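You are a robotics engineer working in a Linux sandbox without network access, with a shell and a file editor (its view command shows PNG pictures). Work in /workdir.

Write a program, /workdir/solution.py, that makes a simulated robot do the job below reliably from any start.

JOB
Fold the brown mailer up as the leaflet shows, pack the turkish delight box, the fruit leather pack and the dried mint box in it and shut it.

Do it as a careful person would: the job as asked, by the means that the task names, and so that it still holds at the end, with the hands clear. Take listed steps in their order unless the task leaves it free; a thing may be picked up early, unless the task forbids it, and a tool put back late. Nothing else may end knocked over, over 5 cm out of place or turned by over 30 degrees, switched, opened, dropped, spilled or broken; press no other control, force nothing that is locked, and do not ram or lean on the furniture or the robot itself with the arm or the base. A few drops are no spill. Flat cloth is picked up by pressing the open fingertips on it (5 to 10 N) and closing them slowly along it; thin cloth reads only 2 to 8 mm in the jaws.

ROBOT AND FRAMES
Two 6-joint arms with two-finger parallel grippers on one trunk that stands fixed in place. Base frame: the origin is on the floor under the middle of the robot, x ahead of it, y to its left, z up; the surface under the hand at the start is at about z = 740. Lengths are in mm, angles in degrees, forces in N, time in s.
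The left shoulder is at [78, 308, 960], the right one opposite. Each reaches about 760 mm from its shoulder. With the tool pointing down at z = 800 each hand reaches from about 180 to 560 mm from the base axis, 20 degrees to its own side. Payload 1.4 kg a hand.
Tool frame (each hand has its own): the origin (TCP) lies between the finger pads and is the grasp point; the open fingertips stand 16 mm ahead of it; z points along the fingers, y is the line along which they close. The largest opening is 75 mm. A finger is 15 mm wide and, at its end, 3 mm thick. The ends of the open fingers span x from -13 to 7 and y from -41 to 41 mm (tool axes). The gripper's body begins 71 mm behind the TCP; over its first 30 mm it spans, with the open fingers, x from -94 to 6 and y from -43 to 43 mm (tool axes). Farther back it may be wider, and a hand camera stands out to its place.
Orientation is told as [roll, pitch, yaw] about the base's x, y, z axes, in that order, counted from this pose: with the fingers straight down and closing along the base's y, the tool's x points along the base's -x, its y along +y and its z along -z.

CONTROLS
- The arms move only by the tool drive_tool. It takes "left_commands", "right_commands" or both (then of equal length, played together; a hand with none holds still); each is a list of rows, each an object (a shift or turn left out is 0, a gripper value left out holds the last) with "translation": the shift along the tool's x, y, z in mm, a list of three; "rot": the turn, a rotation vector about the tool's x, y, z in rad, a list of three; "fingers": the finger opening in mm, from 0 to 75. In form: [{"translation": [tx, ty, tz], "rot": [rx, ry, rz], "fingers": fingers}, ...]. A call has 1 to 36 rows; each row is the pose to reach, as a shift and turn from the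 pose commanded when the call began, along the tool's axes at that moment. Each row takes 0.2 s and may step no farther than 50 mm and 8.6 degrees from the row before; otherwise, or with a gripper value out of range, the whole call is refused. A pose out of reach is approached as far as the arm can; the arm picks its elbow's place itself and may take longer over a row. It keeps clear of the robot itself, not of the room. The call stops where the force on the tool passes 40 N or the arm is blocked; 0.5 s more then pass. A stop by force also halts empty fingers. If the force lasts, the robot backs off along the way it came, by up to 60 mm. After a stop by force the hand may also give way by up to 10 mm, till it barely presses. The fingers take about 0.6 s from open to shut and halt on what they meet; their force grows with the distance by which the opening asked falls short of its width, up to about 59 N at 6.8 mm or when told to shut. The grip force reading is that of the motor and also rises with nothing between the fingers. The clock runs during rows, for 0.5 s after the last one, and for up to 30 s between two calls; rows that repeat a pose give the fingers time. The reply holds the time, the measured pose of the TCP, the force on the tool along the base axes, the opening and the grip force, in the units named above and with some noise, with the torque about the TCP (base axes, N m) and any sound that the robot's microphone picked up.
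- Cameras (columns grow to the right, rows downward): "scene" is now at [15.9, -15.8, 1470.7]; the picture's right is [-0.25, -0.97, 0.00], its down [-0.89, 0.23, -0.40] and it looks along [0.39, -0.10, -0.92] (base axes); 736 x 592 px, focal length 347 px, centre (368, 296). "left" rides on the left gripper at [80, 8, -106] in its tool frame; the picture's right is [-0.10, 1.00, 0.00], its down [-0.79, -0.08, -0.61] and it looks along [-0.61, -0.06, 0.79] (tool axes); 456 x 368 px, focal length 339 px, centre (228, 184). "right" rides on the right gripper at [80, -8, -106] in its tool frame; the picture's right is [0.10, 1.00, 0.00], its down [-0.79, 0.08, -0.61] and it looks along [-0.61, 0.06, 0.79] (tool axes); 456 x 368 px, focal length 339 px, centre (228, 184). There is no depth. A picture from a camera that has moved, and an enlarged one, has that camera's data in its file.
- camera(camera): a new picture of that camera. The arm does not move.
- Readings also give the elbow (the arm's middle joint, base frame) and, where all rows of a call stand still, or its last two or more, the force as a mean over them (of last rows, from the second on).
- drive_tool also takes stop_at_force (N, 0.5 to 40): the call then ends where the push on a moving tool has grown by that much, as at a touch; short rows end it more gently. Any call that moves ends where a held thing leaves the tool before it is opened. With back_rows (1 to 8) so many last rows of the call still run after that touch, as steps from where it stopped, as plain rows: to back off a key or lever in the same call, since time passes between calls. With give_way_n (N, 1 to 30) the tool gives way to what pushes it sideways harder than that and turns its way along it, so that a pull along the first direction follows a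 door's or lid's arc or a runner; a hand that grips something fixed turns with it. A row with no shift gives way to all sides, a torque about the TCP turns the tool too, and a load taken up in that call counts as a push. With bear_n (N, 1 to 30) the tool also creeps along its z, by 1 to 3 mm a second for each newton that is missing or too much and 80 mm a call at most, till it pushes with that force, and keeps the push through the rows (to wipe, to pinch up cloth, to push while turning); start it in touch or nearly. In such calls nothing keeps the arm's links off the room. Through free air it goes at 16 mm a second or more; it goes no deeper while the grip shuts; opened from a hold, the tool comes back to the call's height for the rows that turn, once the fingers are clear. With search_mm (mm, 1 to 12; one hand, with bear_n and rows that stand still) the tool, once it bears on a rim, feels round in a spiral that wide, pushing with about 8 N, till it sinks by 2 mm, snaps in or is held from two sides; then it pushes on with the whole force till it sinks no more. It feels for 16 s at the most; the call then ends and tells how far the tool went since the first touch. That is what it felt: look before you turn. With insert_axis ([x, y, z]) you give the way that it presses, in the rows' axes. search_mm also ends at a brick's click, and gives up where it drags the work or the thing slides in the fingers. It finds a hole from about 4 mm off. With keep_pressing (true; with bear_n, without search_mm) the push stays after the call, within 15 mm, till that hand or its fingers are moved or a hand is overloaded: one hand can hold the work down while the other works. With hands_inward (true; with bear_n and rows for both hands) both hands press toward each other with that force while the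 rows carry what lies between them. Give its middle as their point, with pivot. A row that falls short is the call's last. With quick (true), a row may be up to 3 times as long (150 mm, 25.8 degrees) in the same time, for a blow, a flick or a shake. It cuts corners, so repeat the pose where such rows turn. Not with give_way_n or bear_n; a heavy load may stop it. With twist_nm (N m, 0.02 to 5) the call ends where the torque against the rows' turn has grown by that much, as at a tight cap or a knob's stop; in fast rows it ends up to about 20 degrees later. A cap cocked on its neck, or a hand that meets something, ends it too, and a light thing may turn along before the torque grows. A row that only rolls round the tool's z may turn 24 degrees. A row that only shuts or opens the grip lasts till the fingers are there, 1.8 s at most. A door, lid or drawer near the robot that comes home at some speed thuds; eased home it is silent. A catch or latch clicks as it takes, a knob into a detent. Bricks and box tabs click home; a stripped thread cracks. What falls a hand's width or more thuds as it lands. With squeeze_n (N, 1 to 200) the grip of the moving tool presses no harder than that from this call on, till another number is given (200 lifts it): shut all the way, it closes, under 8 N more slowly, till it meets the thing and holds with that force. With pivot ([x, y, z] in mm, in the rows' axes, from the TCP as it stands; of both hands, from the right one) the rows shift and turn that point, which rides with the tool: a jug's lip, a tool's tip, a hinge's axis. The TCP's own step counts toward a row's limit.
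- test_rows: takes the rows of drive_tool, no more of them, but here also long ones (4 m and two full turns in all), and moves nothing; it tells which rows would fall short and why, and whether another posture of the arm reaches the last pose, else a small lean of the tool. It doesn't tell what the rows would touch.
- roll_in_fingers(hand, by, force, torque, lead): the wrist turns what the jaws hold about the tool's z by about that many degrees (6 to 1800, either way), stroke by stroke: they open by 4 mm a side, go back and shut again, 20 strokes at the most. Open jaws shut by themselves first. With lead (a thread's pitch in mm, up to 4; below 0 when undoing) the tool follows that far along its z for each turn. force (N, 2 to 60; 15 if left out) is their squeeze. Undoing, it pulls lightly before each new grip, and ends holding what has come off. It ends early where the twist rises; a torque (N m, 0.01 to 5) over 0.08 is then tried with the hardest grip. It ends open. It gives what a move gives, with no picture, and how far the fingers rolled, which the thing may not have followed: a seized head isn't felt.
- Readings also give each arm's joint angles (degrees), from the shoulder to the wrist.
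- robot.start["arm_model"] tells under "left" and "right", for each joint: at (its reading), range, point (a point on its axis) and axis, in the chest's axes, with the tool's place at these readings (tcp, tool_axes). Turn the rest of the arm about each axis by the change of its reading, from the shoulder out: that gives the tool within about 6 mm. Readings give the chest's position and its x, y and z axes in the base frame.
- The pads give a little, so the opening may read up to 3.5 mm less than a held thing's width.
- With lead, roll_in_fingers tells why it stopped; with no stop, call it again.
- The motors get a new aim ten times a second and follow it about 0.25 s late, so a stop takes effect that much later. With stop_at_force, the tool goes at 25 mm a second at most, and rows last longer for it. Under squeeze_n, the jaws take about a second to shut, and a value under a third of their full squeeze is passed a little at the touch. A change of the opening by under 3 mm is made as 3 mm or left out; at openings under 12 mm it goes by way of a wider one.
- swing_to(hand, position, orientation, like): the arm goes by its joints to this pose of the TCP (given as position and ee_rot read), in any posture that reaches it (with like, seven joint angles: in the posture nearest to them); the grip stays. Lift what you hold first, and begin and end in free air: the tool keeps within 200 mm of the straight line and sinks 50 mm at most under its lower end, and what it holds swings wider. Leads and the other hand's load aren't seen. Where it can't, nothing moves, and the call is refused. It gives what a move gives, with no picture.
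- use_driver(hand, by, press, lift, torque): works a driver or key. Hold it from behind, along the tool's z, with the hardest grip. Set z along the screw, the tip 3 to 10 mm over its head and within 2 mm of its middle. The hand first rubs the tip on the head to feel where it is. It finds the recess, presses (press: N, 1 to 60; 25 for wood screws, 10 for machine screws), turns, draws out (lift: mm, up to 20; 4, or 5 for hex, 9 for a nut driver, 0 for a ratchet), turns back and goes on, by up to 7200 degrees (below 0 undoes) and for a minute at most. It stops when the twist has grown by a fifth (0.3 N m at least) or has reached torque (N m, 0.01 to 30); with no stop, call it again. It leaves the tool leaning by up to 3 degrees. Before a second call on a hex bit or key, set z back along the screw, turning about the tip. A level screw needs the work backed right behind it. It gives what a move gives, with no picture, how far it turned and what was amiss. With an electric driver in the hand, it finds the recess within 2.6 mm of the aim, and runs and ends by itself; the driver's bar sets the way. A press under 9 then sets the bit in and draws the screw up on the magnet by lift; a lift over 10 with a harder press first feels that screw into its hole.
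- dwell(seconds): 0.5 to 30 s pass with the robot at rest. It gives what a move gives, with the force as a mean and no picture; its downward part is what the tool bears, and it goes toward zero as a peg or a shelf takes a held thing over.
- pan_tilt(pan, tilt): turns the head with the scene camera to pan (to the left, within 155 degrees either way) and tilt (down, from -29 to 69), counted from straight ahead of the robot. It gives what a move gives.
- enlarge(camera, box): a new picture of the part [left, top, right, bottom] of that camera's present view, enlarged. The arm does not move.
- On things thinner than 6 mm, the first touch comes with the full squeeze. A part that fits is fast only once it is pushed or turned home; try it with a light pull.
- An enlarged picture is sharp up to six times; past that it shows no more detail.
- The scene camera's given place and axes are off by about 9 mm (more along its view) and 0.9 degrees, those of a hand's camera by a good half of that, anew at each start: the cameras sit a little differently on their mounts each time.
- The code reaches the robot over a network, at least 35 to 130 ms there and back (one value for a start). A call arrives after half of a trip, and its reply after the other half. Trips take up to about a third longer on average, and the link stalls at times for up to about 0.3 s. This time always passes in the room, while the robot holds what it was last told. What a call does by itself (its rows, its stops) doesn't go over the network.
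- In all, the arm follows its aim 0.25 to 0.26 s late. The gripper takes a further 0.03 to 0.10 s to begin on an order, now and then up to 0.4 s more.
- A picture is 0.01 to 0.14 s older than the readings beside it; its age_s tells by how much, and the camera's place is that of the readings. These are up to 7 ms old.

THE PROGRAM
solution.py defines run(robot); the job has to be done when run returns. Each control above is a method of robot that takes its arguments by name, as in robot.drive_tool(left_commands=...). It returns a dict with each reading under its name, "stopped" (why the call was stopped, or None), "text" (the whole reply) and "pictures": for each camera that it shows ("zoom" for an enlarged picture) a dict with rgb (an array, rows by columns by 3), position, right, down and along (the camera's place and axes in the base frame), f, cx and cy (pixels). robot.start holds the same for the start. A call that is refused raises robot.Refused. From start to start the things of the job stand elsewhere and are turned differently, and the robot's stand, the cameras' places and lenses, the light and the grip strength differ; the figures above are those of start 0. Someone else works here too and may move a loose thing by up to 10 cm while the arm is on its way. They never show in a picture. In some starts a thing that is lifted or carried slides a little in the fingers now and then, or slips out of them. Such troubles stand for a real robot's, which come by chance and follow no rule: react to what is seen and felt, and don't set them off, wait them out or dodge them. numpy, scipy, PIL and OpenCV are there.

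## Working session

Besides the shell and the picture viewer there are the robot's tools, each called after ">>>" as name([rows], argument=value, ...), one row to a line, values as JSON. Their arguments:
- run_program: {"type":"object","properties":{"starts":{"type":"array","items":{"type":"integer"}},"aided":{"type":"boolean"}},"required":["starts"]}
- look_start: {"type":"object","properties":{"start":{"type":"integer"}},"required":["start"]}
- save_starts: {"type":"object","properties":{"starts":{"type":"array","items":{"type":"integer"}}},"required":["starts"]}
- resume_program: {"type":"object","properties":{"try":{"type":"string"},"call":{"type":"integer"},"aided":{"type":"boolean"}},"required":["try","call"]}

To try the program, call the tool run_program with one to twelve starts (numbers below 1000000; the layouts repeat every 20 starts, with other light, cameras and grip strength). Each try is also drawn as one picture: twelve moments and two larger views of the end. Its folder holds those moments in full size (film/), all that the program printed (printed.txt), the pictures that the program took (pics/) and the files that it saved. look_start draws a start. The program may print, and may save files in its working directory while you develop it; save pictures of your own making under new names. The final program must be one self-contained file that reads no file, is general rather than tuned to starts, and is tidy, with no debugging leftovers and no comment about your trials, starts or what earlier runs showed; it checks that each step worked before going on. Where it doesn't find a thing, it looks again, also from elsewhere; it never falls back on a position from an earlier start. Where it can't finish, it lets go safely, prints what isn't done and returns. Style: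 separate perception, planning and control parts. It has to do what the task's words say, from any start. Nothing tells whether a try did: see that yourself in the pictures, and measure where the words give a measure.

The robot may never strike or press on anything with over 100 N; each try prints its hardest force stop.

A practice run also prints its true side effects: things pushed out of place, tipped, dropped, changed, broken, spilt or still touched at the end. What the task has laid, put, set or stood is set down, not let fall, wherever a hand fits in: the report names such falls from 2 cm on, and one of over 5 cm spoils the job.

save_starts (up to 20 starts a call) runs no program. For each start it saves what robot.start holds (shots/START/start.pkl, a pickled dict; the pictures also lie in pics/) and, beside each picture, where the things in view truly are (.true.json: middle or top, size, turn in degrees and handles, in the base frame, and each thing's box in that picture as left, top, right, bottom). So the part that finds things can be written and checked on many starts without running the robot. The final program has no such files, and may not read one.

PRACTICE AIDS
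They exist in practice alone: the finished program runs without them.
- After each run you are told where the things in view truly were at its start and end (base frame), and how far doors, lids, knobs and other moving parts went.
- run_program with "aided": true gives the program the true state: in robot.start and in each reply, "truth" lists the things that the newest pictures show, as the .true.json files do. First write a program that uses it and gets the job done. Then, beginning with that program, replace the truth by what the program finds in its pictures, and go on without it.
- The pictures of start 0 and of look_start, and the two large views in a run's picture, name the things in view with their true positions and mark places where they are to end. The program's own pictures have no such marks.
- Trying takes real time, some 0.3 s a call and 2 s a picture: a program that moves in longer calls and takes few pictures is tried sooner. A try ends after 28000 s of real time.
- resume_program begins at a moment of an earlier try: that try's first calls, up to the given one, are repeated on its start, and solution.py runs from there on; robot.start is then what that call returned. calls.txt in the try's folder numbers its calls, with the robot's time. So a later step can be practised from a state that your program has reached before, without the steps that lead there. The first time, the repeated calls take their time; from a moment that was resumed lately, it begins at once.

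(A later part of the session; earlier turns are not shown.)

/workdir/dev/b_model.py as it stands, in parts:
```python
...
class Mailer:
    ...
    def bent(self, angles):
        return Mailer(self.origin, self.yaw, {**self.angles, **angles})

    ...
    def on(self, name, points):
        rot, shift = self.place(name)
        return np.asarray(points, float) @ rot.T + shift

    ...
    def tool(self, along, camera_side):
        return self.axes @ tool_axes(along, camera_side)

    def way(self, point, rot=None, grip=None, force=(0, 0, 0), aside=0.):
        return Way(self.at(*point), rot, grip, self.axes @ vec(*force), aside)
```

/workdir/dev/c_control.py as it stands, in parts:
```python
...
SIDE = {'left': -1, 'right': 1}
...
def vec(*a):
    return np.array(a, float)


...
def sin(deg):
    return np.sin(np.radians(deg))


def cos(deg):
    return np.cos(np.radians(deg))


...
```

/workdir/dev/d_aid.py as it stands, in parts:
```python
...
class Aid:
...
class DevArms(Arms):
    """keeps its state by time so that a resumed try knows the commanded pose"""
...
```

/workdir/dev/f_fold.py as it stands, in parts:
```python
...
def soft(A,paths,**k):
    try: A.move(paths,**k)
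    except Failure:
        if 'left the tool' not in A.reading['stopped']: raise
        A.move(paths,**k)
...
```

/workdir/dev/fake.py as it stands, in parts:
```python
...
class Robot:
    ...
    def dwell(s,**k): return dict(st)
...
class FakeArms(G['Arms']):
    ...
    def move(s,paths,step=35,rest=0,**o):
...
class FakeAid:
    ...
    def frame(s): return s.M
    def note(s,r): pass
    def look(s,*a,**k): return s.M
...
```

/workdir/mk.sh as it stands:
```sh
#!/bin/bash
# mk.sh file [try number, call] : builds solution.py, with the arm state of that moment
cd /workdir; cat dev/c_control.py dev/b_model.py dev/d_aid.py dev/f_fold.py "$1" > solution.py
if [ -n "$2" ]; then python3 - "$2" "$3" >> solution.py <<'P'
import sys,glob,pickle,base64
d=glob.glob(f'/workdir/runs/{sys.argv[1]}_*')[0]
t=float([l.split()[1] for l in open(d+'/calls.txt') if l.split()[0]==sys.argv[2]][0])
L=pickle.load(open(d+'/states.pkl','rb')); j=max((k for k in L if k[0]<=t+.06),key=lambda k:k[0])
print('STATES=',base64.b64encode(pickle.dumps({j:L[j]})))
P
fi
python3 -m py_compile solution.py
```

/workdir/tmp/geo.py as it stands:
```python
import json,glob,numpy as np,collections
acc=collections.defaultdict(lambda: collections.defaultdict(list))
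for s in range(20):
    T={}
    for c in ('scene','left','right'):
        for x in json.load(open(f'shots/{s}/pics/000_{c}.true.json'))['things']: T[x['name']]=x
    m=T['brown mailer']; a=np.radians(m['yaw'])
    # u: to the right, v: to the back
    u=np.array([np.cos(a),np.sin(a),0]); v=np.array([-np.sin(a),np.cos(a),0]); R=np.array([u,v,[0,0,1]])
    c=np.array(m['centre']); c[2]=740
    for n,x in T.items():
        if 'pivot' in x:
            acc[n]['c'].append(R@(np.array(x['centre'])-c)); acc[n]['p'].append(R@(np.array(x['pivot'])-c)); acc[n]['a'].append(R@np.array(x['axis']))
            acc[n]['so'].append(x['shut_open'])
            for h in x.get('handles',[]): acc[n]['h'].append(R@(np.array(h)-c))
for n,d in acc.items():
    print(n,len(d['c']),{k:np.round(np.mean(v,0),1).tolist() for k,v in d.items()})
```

>>> resume_program(try="063_start7", call=333, aided=true)

```text
start 7: the program ran to its end; ended at 646 s after 44 calls; force stops 0; side effects: parcel front is still touched; picture: runs/064_start7/film.png
truly, at the start (base frame, mm): brown mailer middle [322.0, -32.0, 741.0], turned -76.0 degrees; turkish delight box middle [512.0, 265.0, 751.0], turned 23.0 degrees; brown mailer inside top [326.0, -31.0, 743.0], turned -76.0 degrees; fruit leather pack middle [563.0, 176.0, 749.0], turned 8.0 degrees; dried mint box middle [366.0, 329.0, 749.0], turned 113.0 degrees; brown mailer right outer wall middle [352.0, -155.0, 741.0], turned to -0.0 degrees (shut 90.0, open 0.0); brown mailer front wall middle [236.0, -53.0, 741.0], turned to 0.0 degrees (shut 90.0, open 0.0); brown mailer back wall middle [409.0, -11.0, 741.0], turned to -0.0 degrees (shut 90.0, open 0.0); brown mailer right front ear middle [265.0, -165.0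, 741.0], turned to -0.0 degrees (shut 90.0, open 0.0); brown mailer right back ear middle [435.0, -123.0, 741.0], turned to 0.0 degrees (shut 90.0, open 0.0); brown mailer right wall top middle [361.0, -189.0, 741.0], turned to 0.0 degrees (shut 90.0, open 0.0); brown mailer right inner wall middle [369.0, -224.0, 741.0], turned to 0.0 degrees (shut 90.0, open 0.0); brown mailer left outer wall middle [293.0, 90.0, 741.0], turned to -0.0 degrees (shut 90.0, open 0.0); brown mailer left inner wall middle [276.0, 159.0, 741.0], turned to 0.0 degrees (shut 90.0, open 0.0); brown mailer left front ear middle [210.0, 59.0, 741.0], turned to -0.0 degrees (shut 90.0, open 0.0); brown mailer left back ear middle [380.0, 100.0, 741.0], turned to 0.0 degrees (shut 90.0, open 0.0)
truly, at the end (base frame, mm): brown mailer middle [340.0, -4.0, 741.0], turned -81.0 degrees; turkish delight box middle [350.0, 3.0, 754.0], turned -81.0 degrees; brown mailer inside top [344.0, -3.0, 743.0], turned -81.0 degrees; fruit leather pack middle [342.0, 5.0, 774.0], turned -81.0 degrees; dried mint box middle [346.0, 1.0, 792.0], turned 99.0 degrees; brown mailer right wall top middle [354.0, -93.0, 807.0], turned to 84.0 degrees (shut 90.0, open 0.0); brown mailer front wall middle [284.0, -13.0, 774.0], turned to 90.8 degrees (shut 90.0, open 0.0); brown mailer right inner wall middle [353.0, -89.0, 775.0], turned to 95.3 degrees (shut 90.0, open 0.0); brown mailer right outer wall middle [354.0, -96.0, 774.0], turned to 89.6 degrees (shut 90.0, open 0.0); brown mailer back wall middle [395.0, 5.0, 774.0], turned to 91.0 degrees (shut 90.0, open 0.0); brown mailer right lid wing middle [406.0, -100.0, 861.0], turned to 1.1 degrees (shut 90.0, open 0.0); brown mailer lid middle [390.0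, 4.0, 861.0], turned to 3.5 degrees (shut 90.0, open 0.0); brown mailer left front ear middle [295.0, 80.0, 772.0], turned to 89.5 degrees (shut 90.0, open 0.0); brown mailer left inner wall middle [326.0, 82.0, 775.0], turned to 90.8 degrees (shut 90.0, open 0.0); brown mailer left wall top middle [325.0, 85.0, 807.0], turned to 88.6 degrees (shut 90.0, open 0.0); brown mailer left outer wall middle [325.0, 89.0, 774.0], turned to 89.6 degrees (shut 90.0, open 0.0)
truly, parts that move: brown mailer right outer wall turns from 90 (shut) to 0 (open) degrees: -0 at the start, -0 to 89.6 on the way, 89.6 at the end; brown mailer front wall turns from 90 (shut) to 0 (open) degrees: 0 at the start, 0 to 90.8 on the way, 90.8 at the end; brown mailer back wall turns from 90 (shut) to 0 (open) degrees: -0 at the start, -0 to 91.2 on the way, 91 at the end; brown mailer right front ear turns from 90 (shut) to 0 (open) degrees: -0 at the start, -0 to 89.5 on the way, 89.5 at the end; brown mailer right back ear turns from 90 (shut) to 0 (open) degrees: 0 at the start, 0 to 0 on the way, 0 at the end; brown mailer right wall top turns from 90 (shut) to 0 (open) degrees: 0 at the start, 0 to 85.4 on the way, 84 at the end; brown mailer right inner wall turns from 90 (shut) to 0 (open) degrees: 0 at the start, 0 to 95.3 on the way, 95.3 at the end; brown mailer left outer wall turns from 90 (shut) to 0 (open) degrees: -0 at the start, -0 to 89.6 on the way, 89.6 at the end
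state 554.6 554.8 0.4
turkish delight box width 51.3 miss [2.  3.7 3.3] [1.1 1.1 6.4]
[in] B=89 F=89 lfe=90 liw=91 low=90 lwt=89 lid=-1 rfe=90 riw=95 row=90 rwt=84 | [342.0, -3.0, 741.0] -81.0 0 | l:[ 2.4  7.3 24.4] e[-2.2 -3.3  6.4] w51.0 F[ 0.4  1.2 -5.1]
[packed] lfe=90 liw=91 llw=1 low=90 lwt=89 lid=-1 rfe=90 riw=95 rlw=1 row=90 rwt=84 | [342.0, -3.0, 741.0] -81.0 0 |
fruit leather pack width 47.5 miss [2.9 0.7 4.7] [-1.3  1.  -4.8]
[in] B=89 F=89 lfe=90 liw=91 low=90 lwt=89 lid=-1 rfe=90 riw=95 row=90 rwt=84 | [342.0, -3.0, 741.0] -81.0 0 | l:[-3.6  3.3 30.8] e[-6.7 -5.9 -5.2] w47.5 F[ 0.3  0.2 -1.3]
[packed] lfe=90 liw=91 llw=1 low=90 lwt=89 lid=-1 rfe=90 riw=95 rlw=1 row=90 rwt=84 | [342.0, -3.0, 741.0] -81.0 0 |
dried mint box width 44.0 miss [ 2.1 -0.5  1.3] [-2.6  0.4 -1.1]
[in] B=89 F=89 lfe=90 liw=91 low=90 lwt=89 lid=-1 rfe=90 riw=95 row=90 rwt=84 | [342.0, -3.0, 741.0] -81.0 0 | l:[-1.7  5.4 53.8] e[-3.  -2.8 -0.2] w44.0 F[ 0.3  0.5 -3. ]
[packed] lfe=90 liw=91 llw=1 low=90 lwt=89 lid=-1 rfe=90 riw=95 rlw=1 row=90 rwt=84 | [342.0, -3.0, 741.0] -81.0 0 |
[(-25, 28)] B=91 F=91 lfe=90 llw=1 lid=8 rfe=90 riw=95 rlw=1 row=90 rwt=84 tuck=2 | [340.0, -4.0, 741.0] -81.0 0 | l:[ -3.8  77.4 205.9] e[1.9 3.7 1.2] w69.9 F[-0.3 -0.9  0.7]
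[(-48, 10)] B=91 F=91 lfe=90 llw=1 lid=16 rfe=90 riw=95 rlw=1 row=90 rwt=84 tuck=4 | [340.0, -4.0, 741.0] -81.0 0 | l:[ -1.7  57.  194.1] e[4.  6.3 7.4] w69.9 F[ 0.1 -1.  -0.8]
[(-46, -10)] B=91 F=91 llw=1 lwt=89 lid=19 rfe=90 riw=95 rlw=1 row=90 rwt=84 tuck=3 | [340.0, -4.0, 741.0] -81.0 0 | l:[ -1.4  57.  175.8] e[4.3 4.3 9.1] w70.2 F[ 0.8 -0.1 -2.3]
[(-28, -28)] B=91 F=91 llw=1 lwt=89 lid=17 rfe=90 riw=95 rlw=1 row=90 rwt=84 tuck=2 | [340.0, -4.0, 741.0] -81.0 0 | l:[ -1.4  62.8 173.5] e[ 4.3 -7.9 24.8] w70.2 F[  4.7   4.1 -11.1]
[flat] B=91 F=91 llw=1 lwt=89 lid=11 rfe=90 riw=95 rlw=1 row=90 rwt=84 tuck=2 | [340.0, -4.0, 741.0] -81.0 0 | l:[ -3.7  62.6 159.1] e[ 2.   1.9 10.4] w0.0 F[ 1.5  0.5 -3.2]
[free] B=91 F=91 lfe=90 liw=91 lwt=89 lid=4 rfe=90 riw=95 rlw=1 row=90 rwt=84 | [340.0, -4.0, 741.0] -81.0 0 |
```

```bash
cd /workdir
cat >> dev/f_fold.py <<'E'
def wing_way(M,h,du,dv,grip,z=128,el=35,force=(0,0,0)):
    """front finger du outside the wing's crease and dv behind the lid"""
    s=SIDE[h]; v=M.inv(M.on('lid',vec(0,185,0)))[1]
    return M.way((s*(81.7+du),v+dv+grip/2,z),M.tool((-s*cos(el),0,-sin(el)),(0,0,1)),grip,force)
def fold_wings(A,D,M,hands):
    def go(*P,**k): A.move({h:[wing_way(M,h,*p) for p in P] for h in hands},**k)
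    go((130,0,64,190),(90,24,64,150),(26,24,64))
    for p in ((26,-8),(20,-28),(-10,-32),(-28,-28)): go((*p,64),step=12); D.look(p,hands=hands,P=(0,20,120),half=170)
    soft(A,{h:[wing_way(M,h,-28,-2,0)] for h in hands},step=8,rest=3,squeeze_n=200); A.robot.dwell(seconds=4); D.look('flat',hands=hands,P=(0,20,120),half=170)
def leave_wing(A,M,h):
    A.move({h:[wing_way(M,h,-28,-12,20),wing_way(M,h,-15,-36,64),wing_way(M,h,40,-40,64,150),wing_way(M,h,110,-40,64,190)]},step=15)
E
cat > dev/x.py <<'E'
def run(robot):
    A=DevArms(robot); D=Aid(robot,A); D.note(robot.camera(camera='scene')); M=D.frame().bent({'back wall':90,'lid':3})
    fold_wings(A,D,M,['left']); leave_wing(A,M,'left'); D.look('free',hands=[],P=(0,20,120),half=150)
E
n=$(tail -1 runs/064*/calls.txt | cut -d' ' -f1); echo $n; ./mk.sh dev/x.py 064 $n; python3 dev/fake.py 340 -4 -81 "{'front wall':89,'back wall':89}" 2>&1 | tail
```

```text
377
  File "solution.py", line 633, in fold_wings
    go((130,0,64,190),(90,24,64,150),(26,24,64))
    ~~^^^^^^^^^^^^^^^^^^^^^^^^^^^^^^^^^^^^^^^^^^
  File "solution.py", line 632, in go
    def go(*P,**k): A.move({h:[wing_way(M,h,*p) for p in P] for h in hands},**k)
                               ~~~~~~~~^^^^^^^^
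  File "solution.py", line 629, in wing_way
    s=SIDE[h]; v=M.inv(M.on('lid',vec(0,185,0)))[1]
                 ^^^^^
AttributeError: 'Mailer' object has no attribute 'inv'
```

```bash
cd /workdir && ls && cat mk.sh && wc -l dev/*.py && cat dev/c_control.py dev/b_model.py dev/d_aid.py
```

```text
__pycache__
dev
mk.sh
pics
runs
shots
solution.py
start0
tmp
z.sh
#!/bin/bash
# mk.sh file [try number, call] : builds solution.py, with the arm state of that moment
cd /workdir; cat dev/c_control.py dev/b_model.py dev/d_aid.py dev/f_fold.py "$1" > solution.py
if [ -n "$2" ]; then python3 - "$2" "$3" >> solution.py <<'P'
import sys,glob,pickle,base64
d=glob.glob(f'/workdir/runs/{sys.argv[1]}_*')[0]
t=float([l.split()[1] for l in open(d+'/calls.txt') if l.split()[0]==sys.argv[2]][0])
L=pickle.load(open(d+'/states.pkl','rb')); j=max((k for k in L if k[0]<=t+.06),key=lambda k:k[0])
print('STATES=',base64.b64encode(pickle.dumps({j:L[j]})))
P
fi
python3 -m py_compile solution.py
   76 dev/b_model.py
  224 dev/c_control.py
   41 dev/d_aid.py
   10 dev/e1.py
   17 dev/e2.py
   18 dev/e3.py
   10 dev/e4.py
  296 dev/f_fold.py
   56 dev/fake.py
   43 dev/geo.py
    5 dev/io.py
   52 dev/kin.py
   77 dev/lib0.py
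   10 dev/mont.py
   15 dev/rect.py
   41 dev/shape.py
    3 dev/x.py
  994 total
import numpy as np
from collections import namedtuple
from scipy.spatial.transform import Rotation

HANDS = ('left', 'right')
SIDE = {'left': -1, 'right': 1}
OTHER = {'left': 'right', 'right': 'left'}
UP = np.array([0., 0., 1.])


def vec(*a):
    return np.array(a, float)


def unit(a):
    a = np.asarray(a, float)
    return a / np.linalg.norm(a)


def turn(axis, deg):
    return Rotation.from_rotvec(unit(axis) * np.radians(deg)).as_matrix()


def rotvec(m):
    return Rotation.from_matrix(m).as_rotvec()


def sin(deg):
    return np.sin(np.radians(deg))


def cos(deg):
    return np.cos(np.radians(deg))


def tool_axes(along, camera_side):
    """Tool orientation from the way the fingers point and the side its camera is on."""
    z = unit(along)
    x = unit(np.asarray(camera_side, float) - np.dot(camera_side, z) * z)
    return np.column_stack([x, np.cross(z, x), z])


# ---------------------------------------------------------------- kinematics

UPPER_ARM, FOREARM, WRIST_LINK, ELBOW_BEND = 264.0, 252.2, 74.0, 13.76
TIP = vec(0, 0, 16)                     # fingertips in the tool frame
WRIST = vec(-44.1, 0, -166.3)           # wrist centre in the tool frame
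POINTING_DOWN = np.diag([-1., 1., -1.])
JOINT_RANGE = np.array([[-148, 173], [-88, 118], [24, 175], [-88, 88], [2, 178], [-118, 118]], float)
JOINT_STIFFNESS = vec(80, 80, 80, 11, 11, 11)          # N m / rad
JOINT_DEAD_BAND = vec(.3, .65, .45, .4, .4, .1)        # degrees lost to friction


def shoulder(hand):
    return vec(60, -300 * SIDE[hand], 960)


def inverse(hand, tip, rot):
    """Joint angles that put the fingertips at tip, or None out of reach."""
    s = SIDE[hand]
    wrist = tip + rot @ (WRIST - TIP) - shoulder(hand)
    swing = np.degrees(np.arctan2(wrist[1], wrist[0]))
    out, across = vec(cos(swing), sin(swing), 0), vec(-sin(swing), cos(swing), 0)
    z = rot[:, 2]
    link = unit(z - (z @ across) * across)
    joint = wrist - WRIST_LINK * link
    r, h = joint @ out - 20, joint[2]
    d = np.hypot(r, h)
    if d >= UPPER_ARM + FOREARM:
        return None
    lift = 90 - np.degrees(np.arctan2(h, r) + np.arccos((UPPER_ARM ** 2 + d * d - FOREARM ** 2) / (2 * UPPER_ARM * d)))
    elbow = 180 + ELBOW_BEND - np.degrees(np.arccos((UPPER_ARM ** 2 + FOREARM ** 2 - d * d) / (2 * UPPER_ARM * FOREARM)))
    pitch = 180 - np.degrees(np.arctan2(link @ out, -link[2])) - lift - elbow
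    yaw = 90 - s * np.degrees(np.arctan2(z @ across, z @ link))
    x0 = np.cross(across, link)
    roll = s * np.degrees(np.arctan2(rot[:, 0] @ np.cross(z, x0), rot[:, 0] @ x0))
    return vec(s * swing, lift, elbow, pitch, yaw, roll)


def _point(a):
    return vec(0, a, 0) if np.ndim(a) == 0 else a


def forward(hand, q, aside=0.):
    """Fingertip place, tool orientation and the Jacobian (m / rad) of a point so far aside along the closing line."""
    s = SIDE[hand]
    out, across = vec(cos(s * q[0]), sin(s * q[0]), 0), vec(-sin(s * q[0]), cos(s * q[0]), 0)

    def link(deg):
        return sin(deg) * out + cos(deg) * UP
    base = shoulder(hand)
    lift = base + 20 * out
    elbow = lift + UPPER_ARM * link(q[1])
    pitch = elbow + FOREARM * link(q[1] + q[2] - ELBOW_BEND)
    last = link(q[1] + q[2] + q[3])
    wrist = pitch + WRIST_LINK * last
    z = cos(s * (90 - q[4])) * last + sin(s * (90 - q[4])) * across
    x0 = np.cross(across, last)
    x = cos(s * q[5]) * x0 + sin(s * q[5]) * np.cross(z, x0)
    rot = np.column_stack([x, np.cross(z, x), z])
    tip = wrist - rot @ (WRIST - TIP)
    axes = [(base, s * UP), (lift, across), (elbow, across), (pitch, across), (wrist, s * x0), (wrist, s * z)]
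    return tip, rot, np.column_stack([np.cross(a, tip + rot @ _point(aside) - o) / 1000 for o, a in axes])


def joint_margin(hand, tip, rot):
    q = inverse(hand, tip, rot)
    return -90. if q is None else min((q - JOINT_RANGE[:, 0]).min(), (JOINT_RANGE[:, 1] - q).min())


def reachable(hand, tip, rot, margin=4):
    """The orientation, leaned outward as little as the arm needs to reach tip."""
    across = np.cross(tip - shoulder(hand), UP)
    for lean in np.arange(0, 60, .5):
        leaned = turn(across, lean) @ rot
        if joint_margin(hand, tip, leaned) >= margin:
            return leaned
    raise Failure('a place is out of reach of the %s hand: %s' % (hand, np.round(tip)))


# ------------------------------------------------------------------- control

class Failure(Exception):
    """A step that could not be done."""


Way = namedtuple('Way', 'tip rot grip force aside', defaults=(None, None, (0, 0, 0), 0.))
Way.__doc__ = 'Where the fingertips shall be, the tool orientation, the opening and the force to exert there.'


class Arms:
    """Moves the fingertips along paths, aiming off by what friction and the wanted force bend the soft joints."""

    def __init__(self, robot):
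        self.robot = robot
        self.reading = robot.start
        self.aim, self.goal, self.drift = {}, {}, {}
        for hand in HANDS:
            self.restart(hand)

    def restart(self, hand):
        self.aim[hand] = self.pose(hand)
        self.goal[hand] = Way(*self.pose(hand), self.goal[hand].grip if hand in self.goal else self.width(hand), np.zeros(3))
        self.drift[hand] = np.zeros(6)

    def pose(self, hand):
        rot = Rotation.from_euler('xyz', self.reading[hand + '_ee_rot'], degrees=True).as_matrix() @ POINTING_DOWN
        return np.array(self.reading[hand + '_position']) + rot @ TIP, rot

    def tip(self, hand):
        return self.pose(hand)[0]

    def width(self, hand):
        return float(np.clip(self.reading[hand + '_gripper_width'], 0, 75))

    def force(self, hand):
        return np.array(self.reading.get(hand + '_mean force', self.reading[hand + '_force']))

    def push(self, hand):
        """The force that the fingertips exert, reckoned from how far the joints are bent."""
        q = inverse(hand, *self.pose(hand))
        bent = inverse(hand, *self.aim[hand]) - q - self.drift[hand]
        noise = JOINT_STIFFNESS * np.radians(JOINT_DEAD_BAND + .1)
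        return np.linalg.lstsq(forward(hand, q, self.goal[hand].aside)[2].T / noise[:, None], JOINT_STIFFNESS * np.radians(bent) / noise, rcond=None)[0]

    def _steps(self, hand, path, step):
        steps, a = [], self.goal[hand]
        for b in path:
            b = Way(np.asarray(b.tip, float), a.rot if b.rot is None else b.rot,
                    a.grip if b.grip is None else b.grip, np.asarray(b.force, float), b.aside)
            spin = rotvec(a.rot.T @ b.rot)
            n = int(np.ceil(max(1, np.linalg.norm(b.tip - a.tip) / step, np.linalg.norm(b.force - a.force) / (1 + step / 6),
                                np.degrees(np.linalg.norm(spin)) / min(7, 2 + step / 3), abs(b.grip - a.grip) / 25)))
            for t in np.arange(1, n + 1) / n:
                steps.append(Way(a.tip + t * (b.tip - a.tip), a.rot @ Rotation.from_rotvec(t * spin).as_matrix(),
                                 a.grip + t * (b.grip - a.grip), a.force + t * (b.force - a.force), _point(a.aside) + t * (_point(b.aside) - _point(a.aside))))
            a = b
        return steps

    def _aims(self, hand, steps):
        last = self.goal[hand]
        before = inverse(hand, last.tip, reachable(hand, last.tip, last.rot, 0 if joint_margin(hand, last.tip, last.rot) < 0 else 4))
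        aims, drift, (tip0, rot0) = [], self.drift[hand], self.aim[hand]
        for way in steps:
            q = inverse(hand, way.tip, reachable(hand, way.tip, way.rot))
            drift = np.clip(drift + 3 * (q - before), -JOINT_DEAD_BAND, JOINT_DEAD_BAND)
            before = q
            bend = np.degrees(forward(hand, q, way.aside)[2].T @ way.force / JOINT_STIFFNESS)
            tip, rot, _ = forward(hand, np.clip(q + drift + bend, JOINT_RANGE[:, 0] - [0, 0, 6, 0, 0, 0], JOINT_RANGE[:, 1]))
            spin = rotvec(rot0.T @ rot)
            n = int(np.ceil(max(1, np.linalg.norm(tip - tip0) / 46, np.degrees(np.linalg.norm(spin)) / 8.3)))
            for t in np.arange(1, n + 1) / n:
                aims.append((tip0 + t * (tip - tip0), rot0 @ Rotation.from_rotvec(t * spin).as_matrix(), way, drift))
            tip0, rot0 = tip, rot
        return aims

    def move(self, paths, step=35, rest=0, **options):
        """Play {hand: [Way, ...]} at up to step mm a row, then rest for so many rows."""
        aims = {hand: self._aims(hand, self._steps(hand, path, step)) for hand, path in paths.items()}
        count = max(len(a) for a in aims.values()) + rest
        for first in range(0, count, 36):
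            rows, ends = {}, {}
            for hand, a in aims.items():
                tip0, rot0 = self.aim[hand]
                chunk = [a[min(i, len(a) - 1)] for i in range(first, min(first + 36, count))]
                rows[hand + '_commands'] = [
                    {'translation': (rot0.T @ (tip - rot @ TIP - tip0) + TIP).tolist(),
                     'rot': rotvec(rot0.T @ rot).tolist(), 'fingers': float(way.grip)} for tip, rot, way, _ in chunk]
                ends[hand] = chunk[-1]
            self.reading = self.robot.drive_tool(**rows, **options)
            for hand, (tip, rot, way, drift) in ends.items():
                self.aim[hand], self.goal[hand], self.drift[hand] = (tip, rot), way, drift
            self.after(ends)
        return self.reading

    def after(self, ends):
        text = self.reading['text']
        if self.reading['stopped'] or 'short' in text:
            print('!!!', self.reading['stopped'], [l for l in text.split('\n') if not l.startswith(('left_', 'right_', 'chest', 'head', 'time'))])
            for hand in HANDS:
                self.restart(hand)
            raise Failure('stopped')
        extra = [l for l in text.split('\n') if not l.startswith(('left', 'right', 'chest', 'head', 'time'))]
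        if extra: print('   >>', extra)


# -------------------------------------------------------------- the mailer

CARD = 3.0
Panel = namedtuple('Panel', 'parent hinge out outline')


def _both_sides(half):
    return half + [(-u, v) for u, v in half[::-1]]


def _panels():
    """The blank laid flat: u to the right, v toward the lid. Each panel turns up about its hinge."""
    ear = [(90, 120), (118, 117.6), (142.2, 103.8), (142.2, 63.5), (138.4, 59.6), (90, 59.5)]
    wing = [(81.7, 124.4), (90, 125.6), (99.6, 129.7), (110, 136.8), (118.7, 145.6), (127.5, 156.8), (137, 170.3),
            (137, 205), (81.7, 224.4)]
    table = {
        'base': (None, (0, 0), (0, 0), _both_sides([(93.4, -56.5), (93.4, 56.5)])),
        'front wall': ('base', (0, -56.5), (0, -1), _both_sides([(90, -56.5), (90, -121.5)])),
        'back wall': ('base', (0, 56.5), (0, 1), _both_sides([(90, 56.5), (90, 121.5)])),
        'lid': ('back wall', (0, 121.5), (0, 1), _both_sides([(81.7, 121.5), (81.7, 231.8)])),
        'tuck flap': ('lid', (0, 231.8), (0, 1), _both_sides([(77.2, 231.8), (77.2, 271), (71.5, 285), (57, 291)]))}
    for hand, s in SIDE.items():
        def side(name, parent, hinge, outline):
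            table[hand + name] = (parent, (s * hinge, 0), (s, 0), [(s * u, v) for u, v in outline])
        side(' front ear', 'front wall', 90, [(u, -v) for u, v in ear])
        side(' back ear', 'back wall', 90, ear)
        side(' lid wing', 'lid', 81.7, wing)
        side(' outer wall', 'base', 93.4, [(93.4, -58), (158.3, -58), (158.3, 58), (93.4, 58)])
        side(' wall top', hand + ' outer wall', 158.3, [(158.3, -56), (165.2, -56), (165.2, 56), (158.3, 56)])
        side(' inner wall', hand + ' wall top', 165.2, [(165.2, -54), (227.5, -50.7), (227.5, 50.7), (165.2, 54)])
    return {name: Panel(parent, vec(*hinge, 0), vec(*out, 0), np.array([(u, v, 0) for u, v in outline], float))
            for name, (parent, hinge, out, outline) in table.items()}


PANELS = _panels()


class Mailer:
    """Where the base lies and how far each crease is bent."""

    def __init__(self, origin, yaw, angles=None):
        self.origin, self.yaw, self.angles = np.asarray(origin, float), yaw, dict(angles or {})
        self.axes = turn(UP, yaw)

    def bent(self, angles):
        return Mailer(self.origin, self.yaw, {**self.angles, **angles})

    def angle(self, name):
        return self.angles.get(name, 0.)

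    def place(self, name):
        """Rotation and shift that take the flat panel, with z counted from its middle layer, to its present place."""
        panel = PANELS[name]
        if panel.parent is None:
            return self.axes, self.origin + CARD / 2 * UP
        rot, shift = self.place(panel.parent)
        fold = turn(np.cross(panel.out, UP), self.angle(name))
        return rot @ fold, shift + rot @ (panel.hinge - fold @ panel.hinge)

    def on(self, name, points):
        rot, shift = self.place(name)
        return np.asarray(points, float) @ rot.T + shift

    def at(self, u, v, z):
        return self.origin + self.axes @ vec(u, v, z)

    def local(self, point):
        return (np.asarray(point) - self.origin) @ self.axes

    def tool(self, along, camera_side):
        return self.axes @ tool_axes(along, camera_side)

    def way(self, point, rot=None, grip=None, force=(0, 0, 0), aside=0.):
        return Way(self.at(*point), rot, grip, self.axes @ vec(*force), aside)
import pickle
np.set_printoptions(precision=1, suppress=True, linewidth=200)
class Frame(Mailer):
    def __init__(s,x,y,yaw,angles=None):
        super().__init__((x,y,740),yaw,angles); s.R=s.axes; s.o=s.origin; s.P=s.at; s.inv=s.local
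SHORT={'front wall':'F','back wall':'B','lid':'lid','tuck flap':'tuck'}
class Aid:
    def __init__(s,robot,arms):
        s.robot=robot; s.arms=arms; s.T={}; s.cam=None; s.note(robot.start)
    def note(s,r):
        s.new={t['name']:t for t in r.get('truth',[])}; s.T.update(s.new)
        if 'scene' in r.get('pictures',{}): s.cam=r['pictures']['scene']
    def frame(s):
        if 'brown mailer' not in s.T: s.note(s.robot.camera(camera='scene'))
        t=s.T['brown mailer']; return Frame(t['centre'][0],t['centre'][1],t['yaw'],{n[13:]:t['now'] for n,t in s.T.items() if 'now' in t})
    def look(s,tag='',P=(0,20,50),half=120,hands=HANDS):
        if s.cam is None: s.note(s.robot.camera(camera='scene'))
        c=s.cam; M=s.frame(); d=M.P(*P)-c['position']; z=d@c['along']; x=c['cx']+c['f']*(d@c['right'])/z; y=c['cy']+c['f']*(d@c['down'])/z
        x=np.clip(x,half,736-half); y=np.clip(y,half*.8,592-half*.8)
        s.note(s.robot.enlarge(camera='scene',box=[int(x-half),int(y-half*.8),int(x+half),int(y+half*.8)])); M=s.frame()
        A={SHORT.get(n[13:],''.join(w[0] for w in n[13:].split())):round(t['now']) for n,t in sorted(s.new.items()) if 'now' in t and abs(t['now'])>0.6}
        m=s.T['brown mailer']
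        print(f"[{tag}]",' '.join(f'{k}={v}' for k,v in A.items()),'|',m['centre'],m['yaw'],m['tilt'],'|',*[f"{h[0]}:{M.inv(s.arms.tip(h))} e{M.R.T@(s.arms.tip(h)-s.arms.goal[h].tip)} w{s.arms.width(h)} F{M.R.T@s.arms.push(h)}" for h in hands])
        return M
    def side(s,h): s.robot.enlarge(camera=h,box=[100,100,380,324])
import base64
class DevArms(Arms):
    """keeps its state by time so that a resumed try knows the commanded pose"""
    def __init__(s,robot):
        super().__init__(robot); s.log={}
        t=robot.start['time_s']
        if t>0:
            k=(tuple(robot.start['left_position']),tuple(robot.start['right_position']))
            L=pickle.loads(base64.b64decode(STATES)); j=min(L,key=lambda j:abs(j[0]-t)+np.abs(np.array(j[1:])-k).sum())
            s.aim,g,s.drift,s.extra=L[j]; s.goal={h:Way(*w) for h,w in g.items()}; print('state',j[0],t,np.abs(np.array(j[1:])-k).max().round(2))
    extra=None
    def after(s,ends):
        r=s.reading
        s.log[(round(r['time_s'],1),tuple(r['left_position']),tuple(r['right_position']))]=(dict(s.aim),{h:tuple(w) for h,w in s.goal.items()},dict(s.drift),s.extra)
        pickle.dump(s.log,open('states.pkl','wb'))
        super().after(ends)
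```

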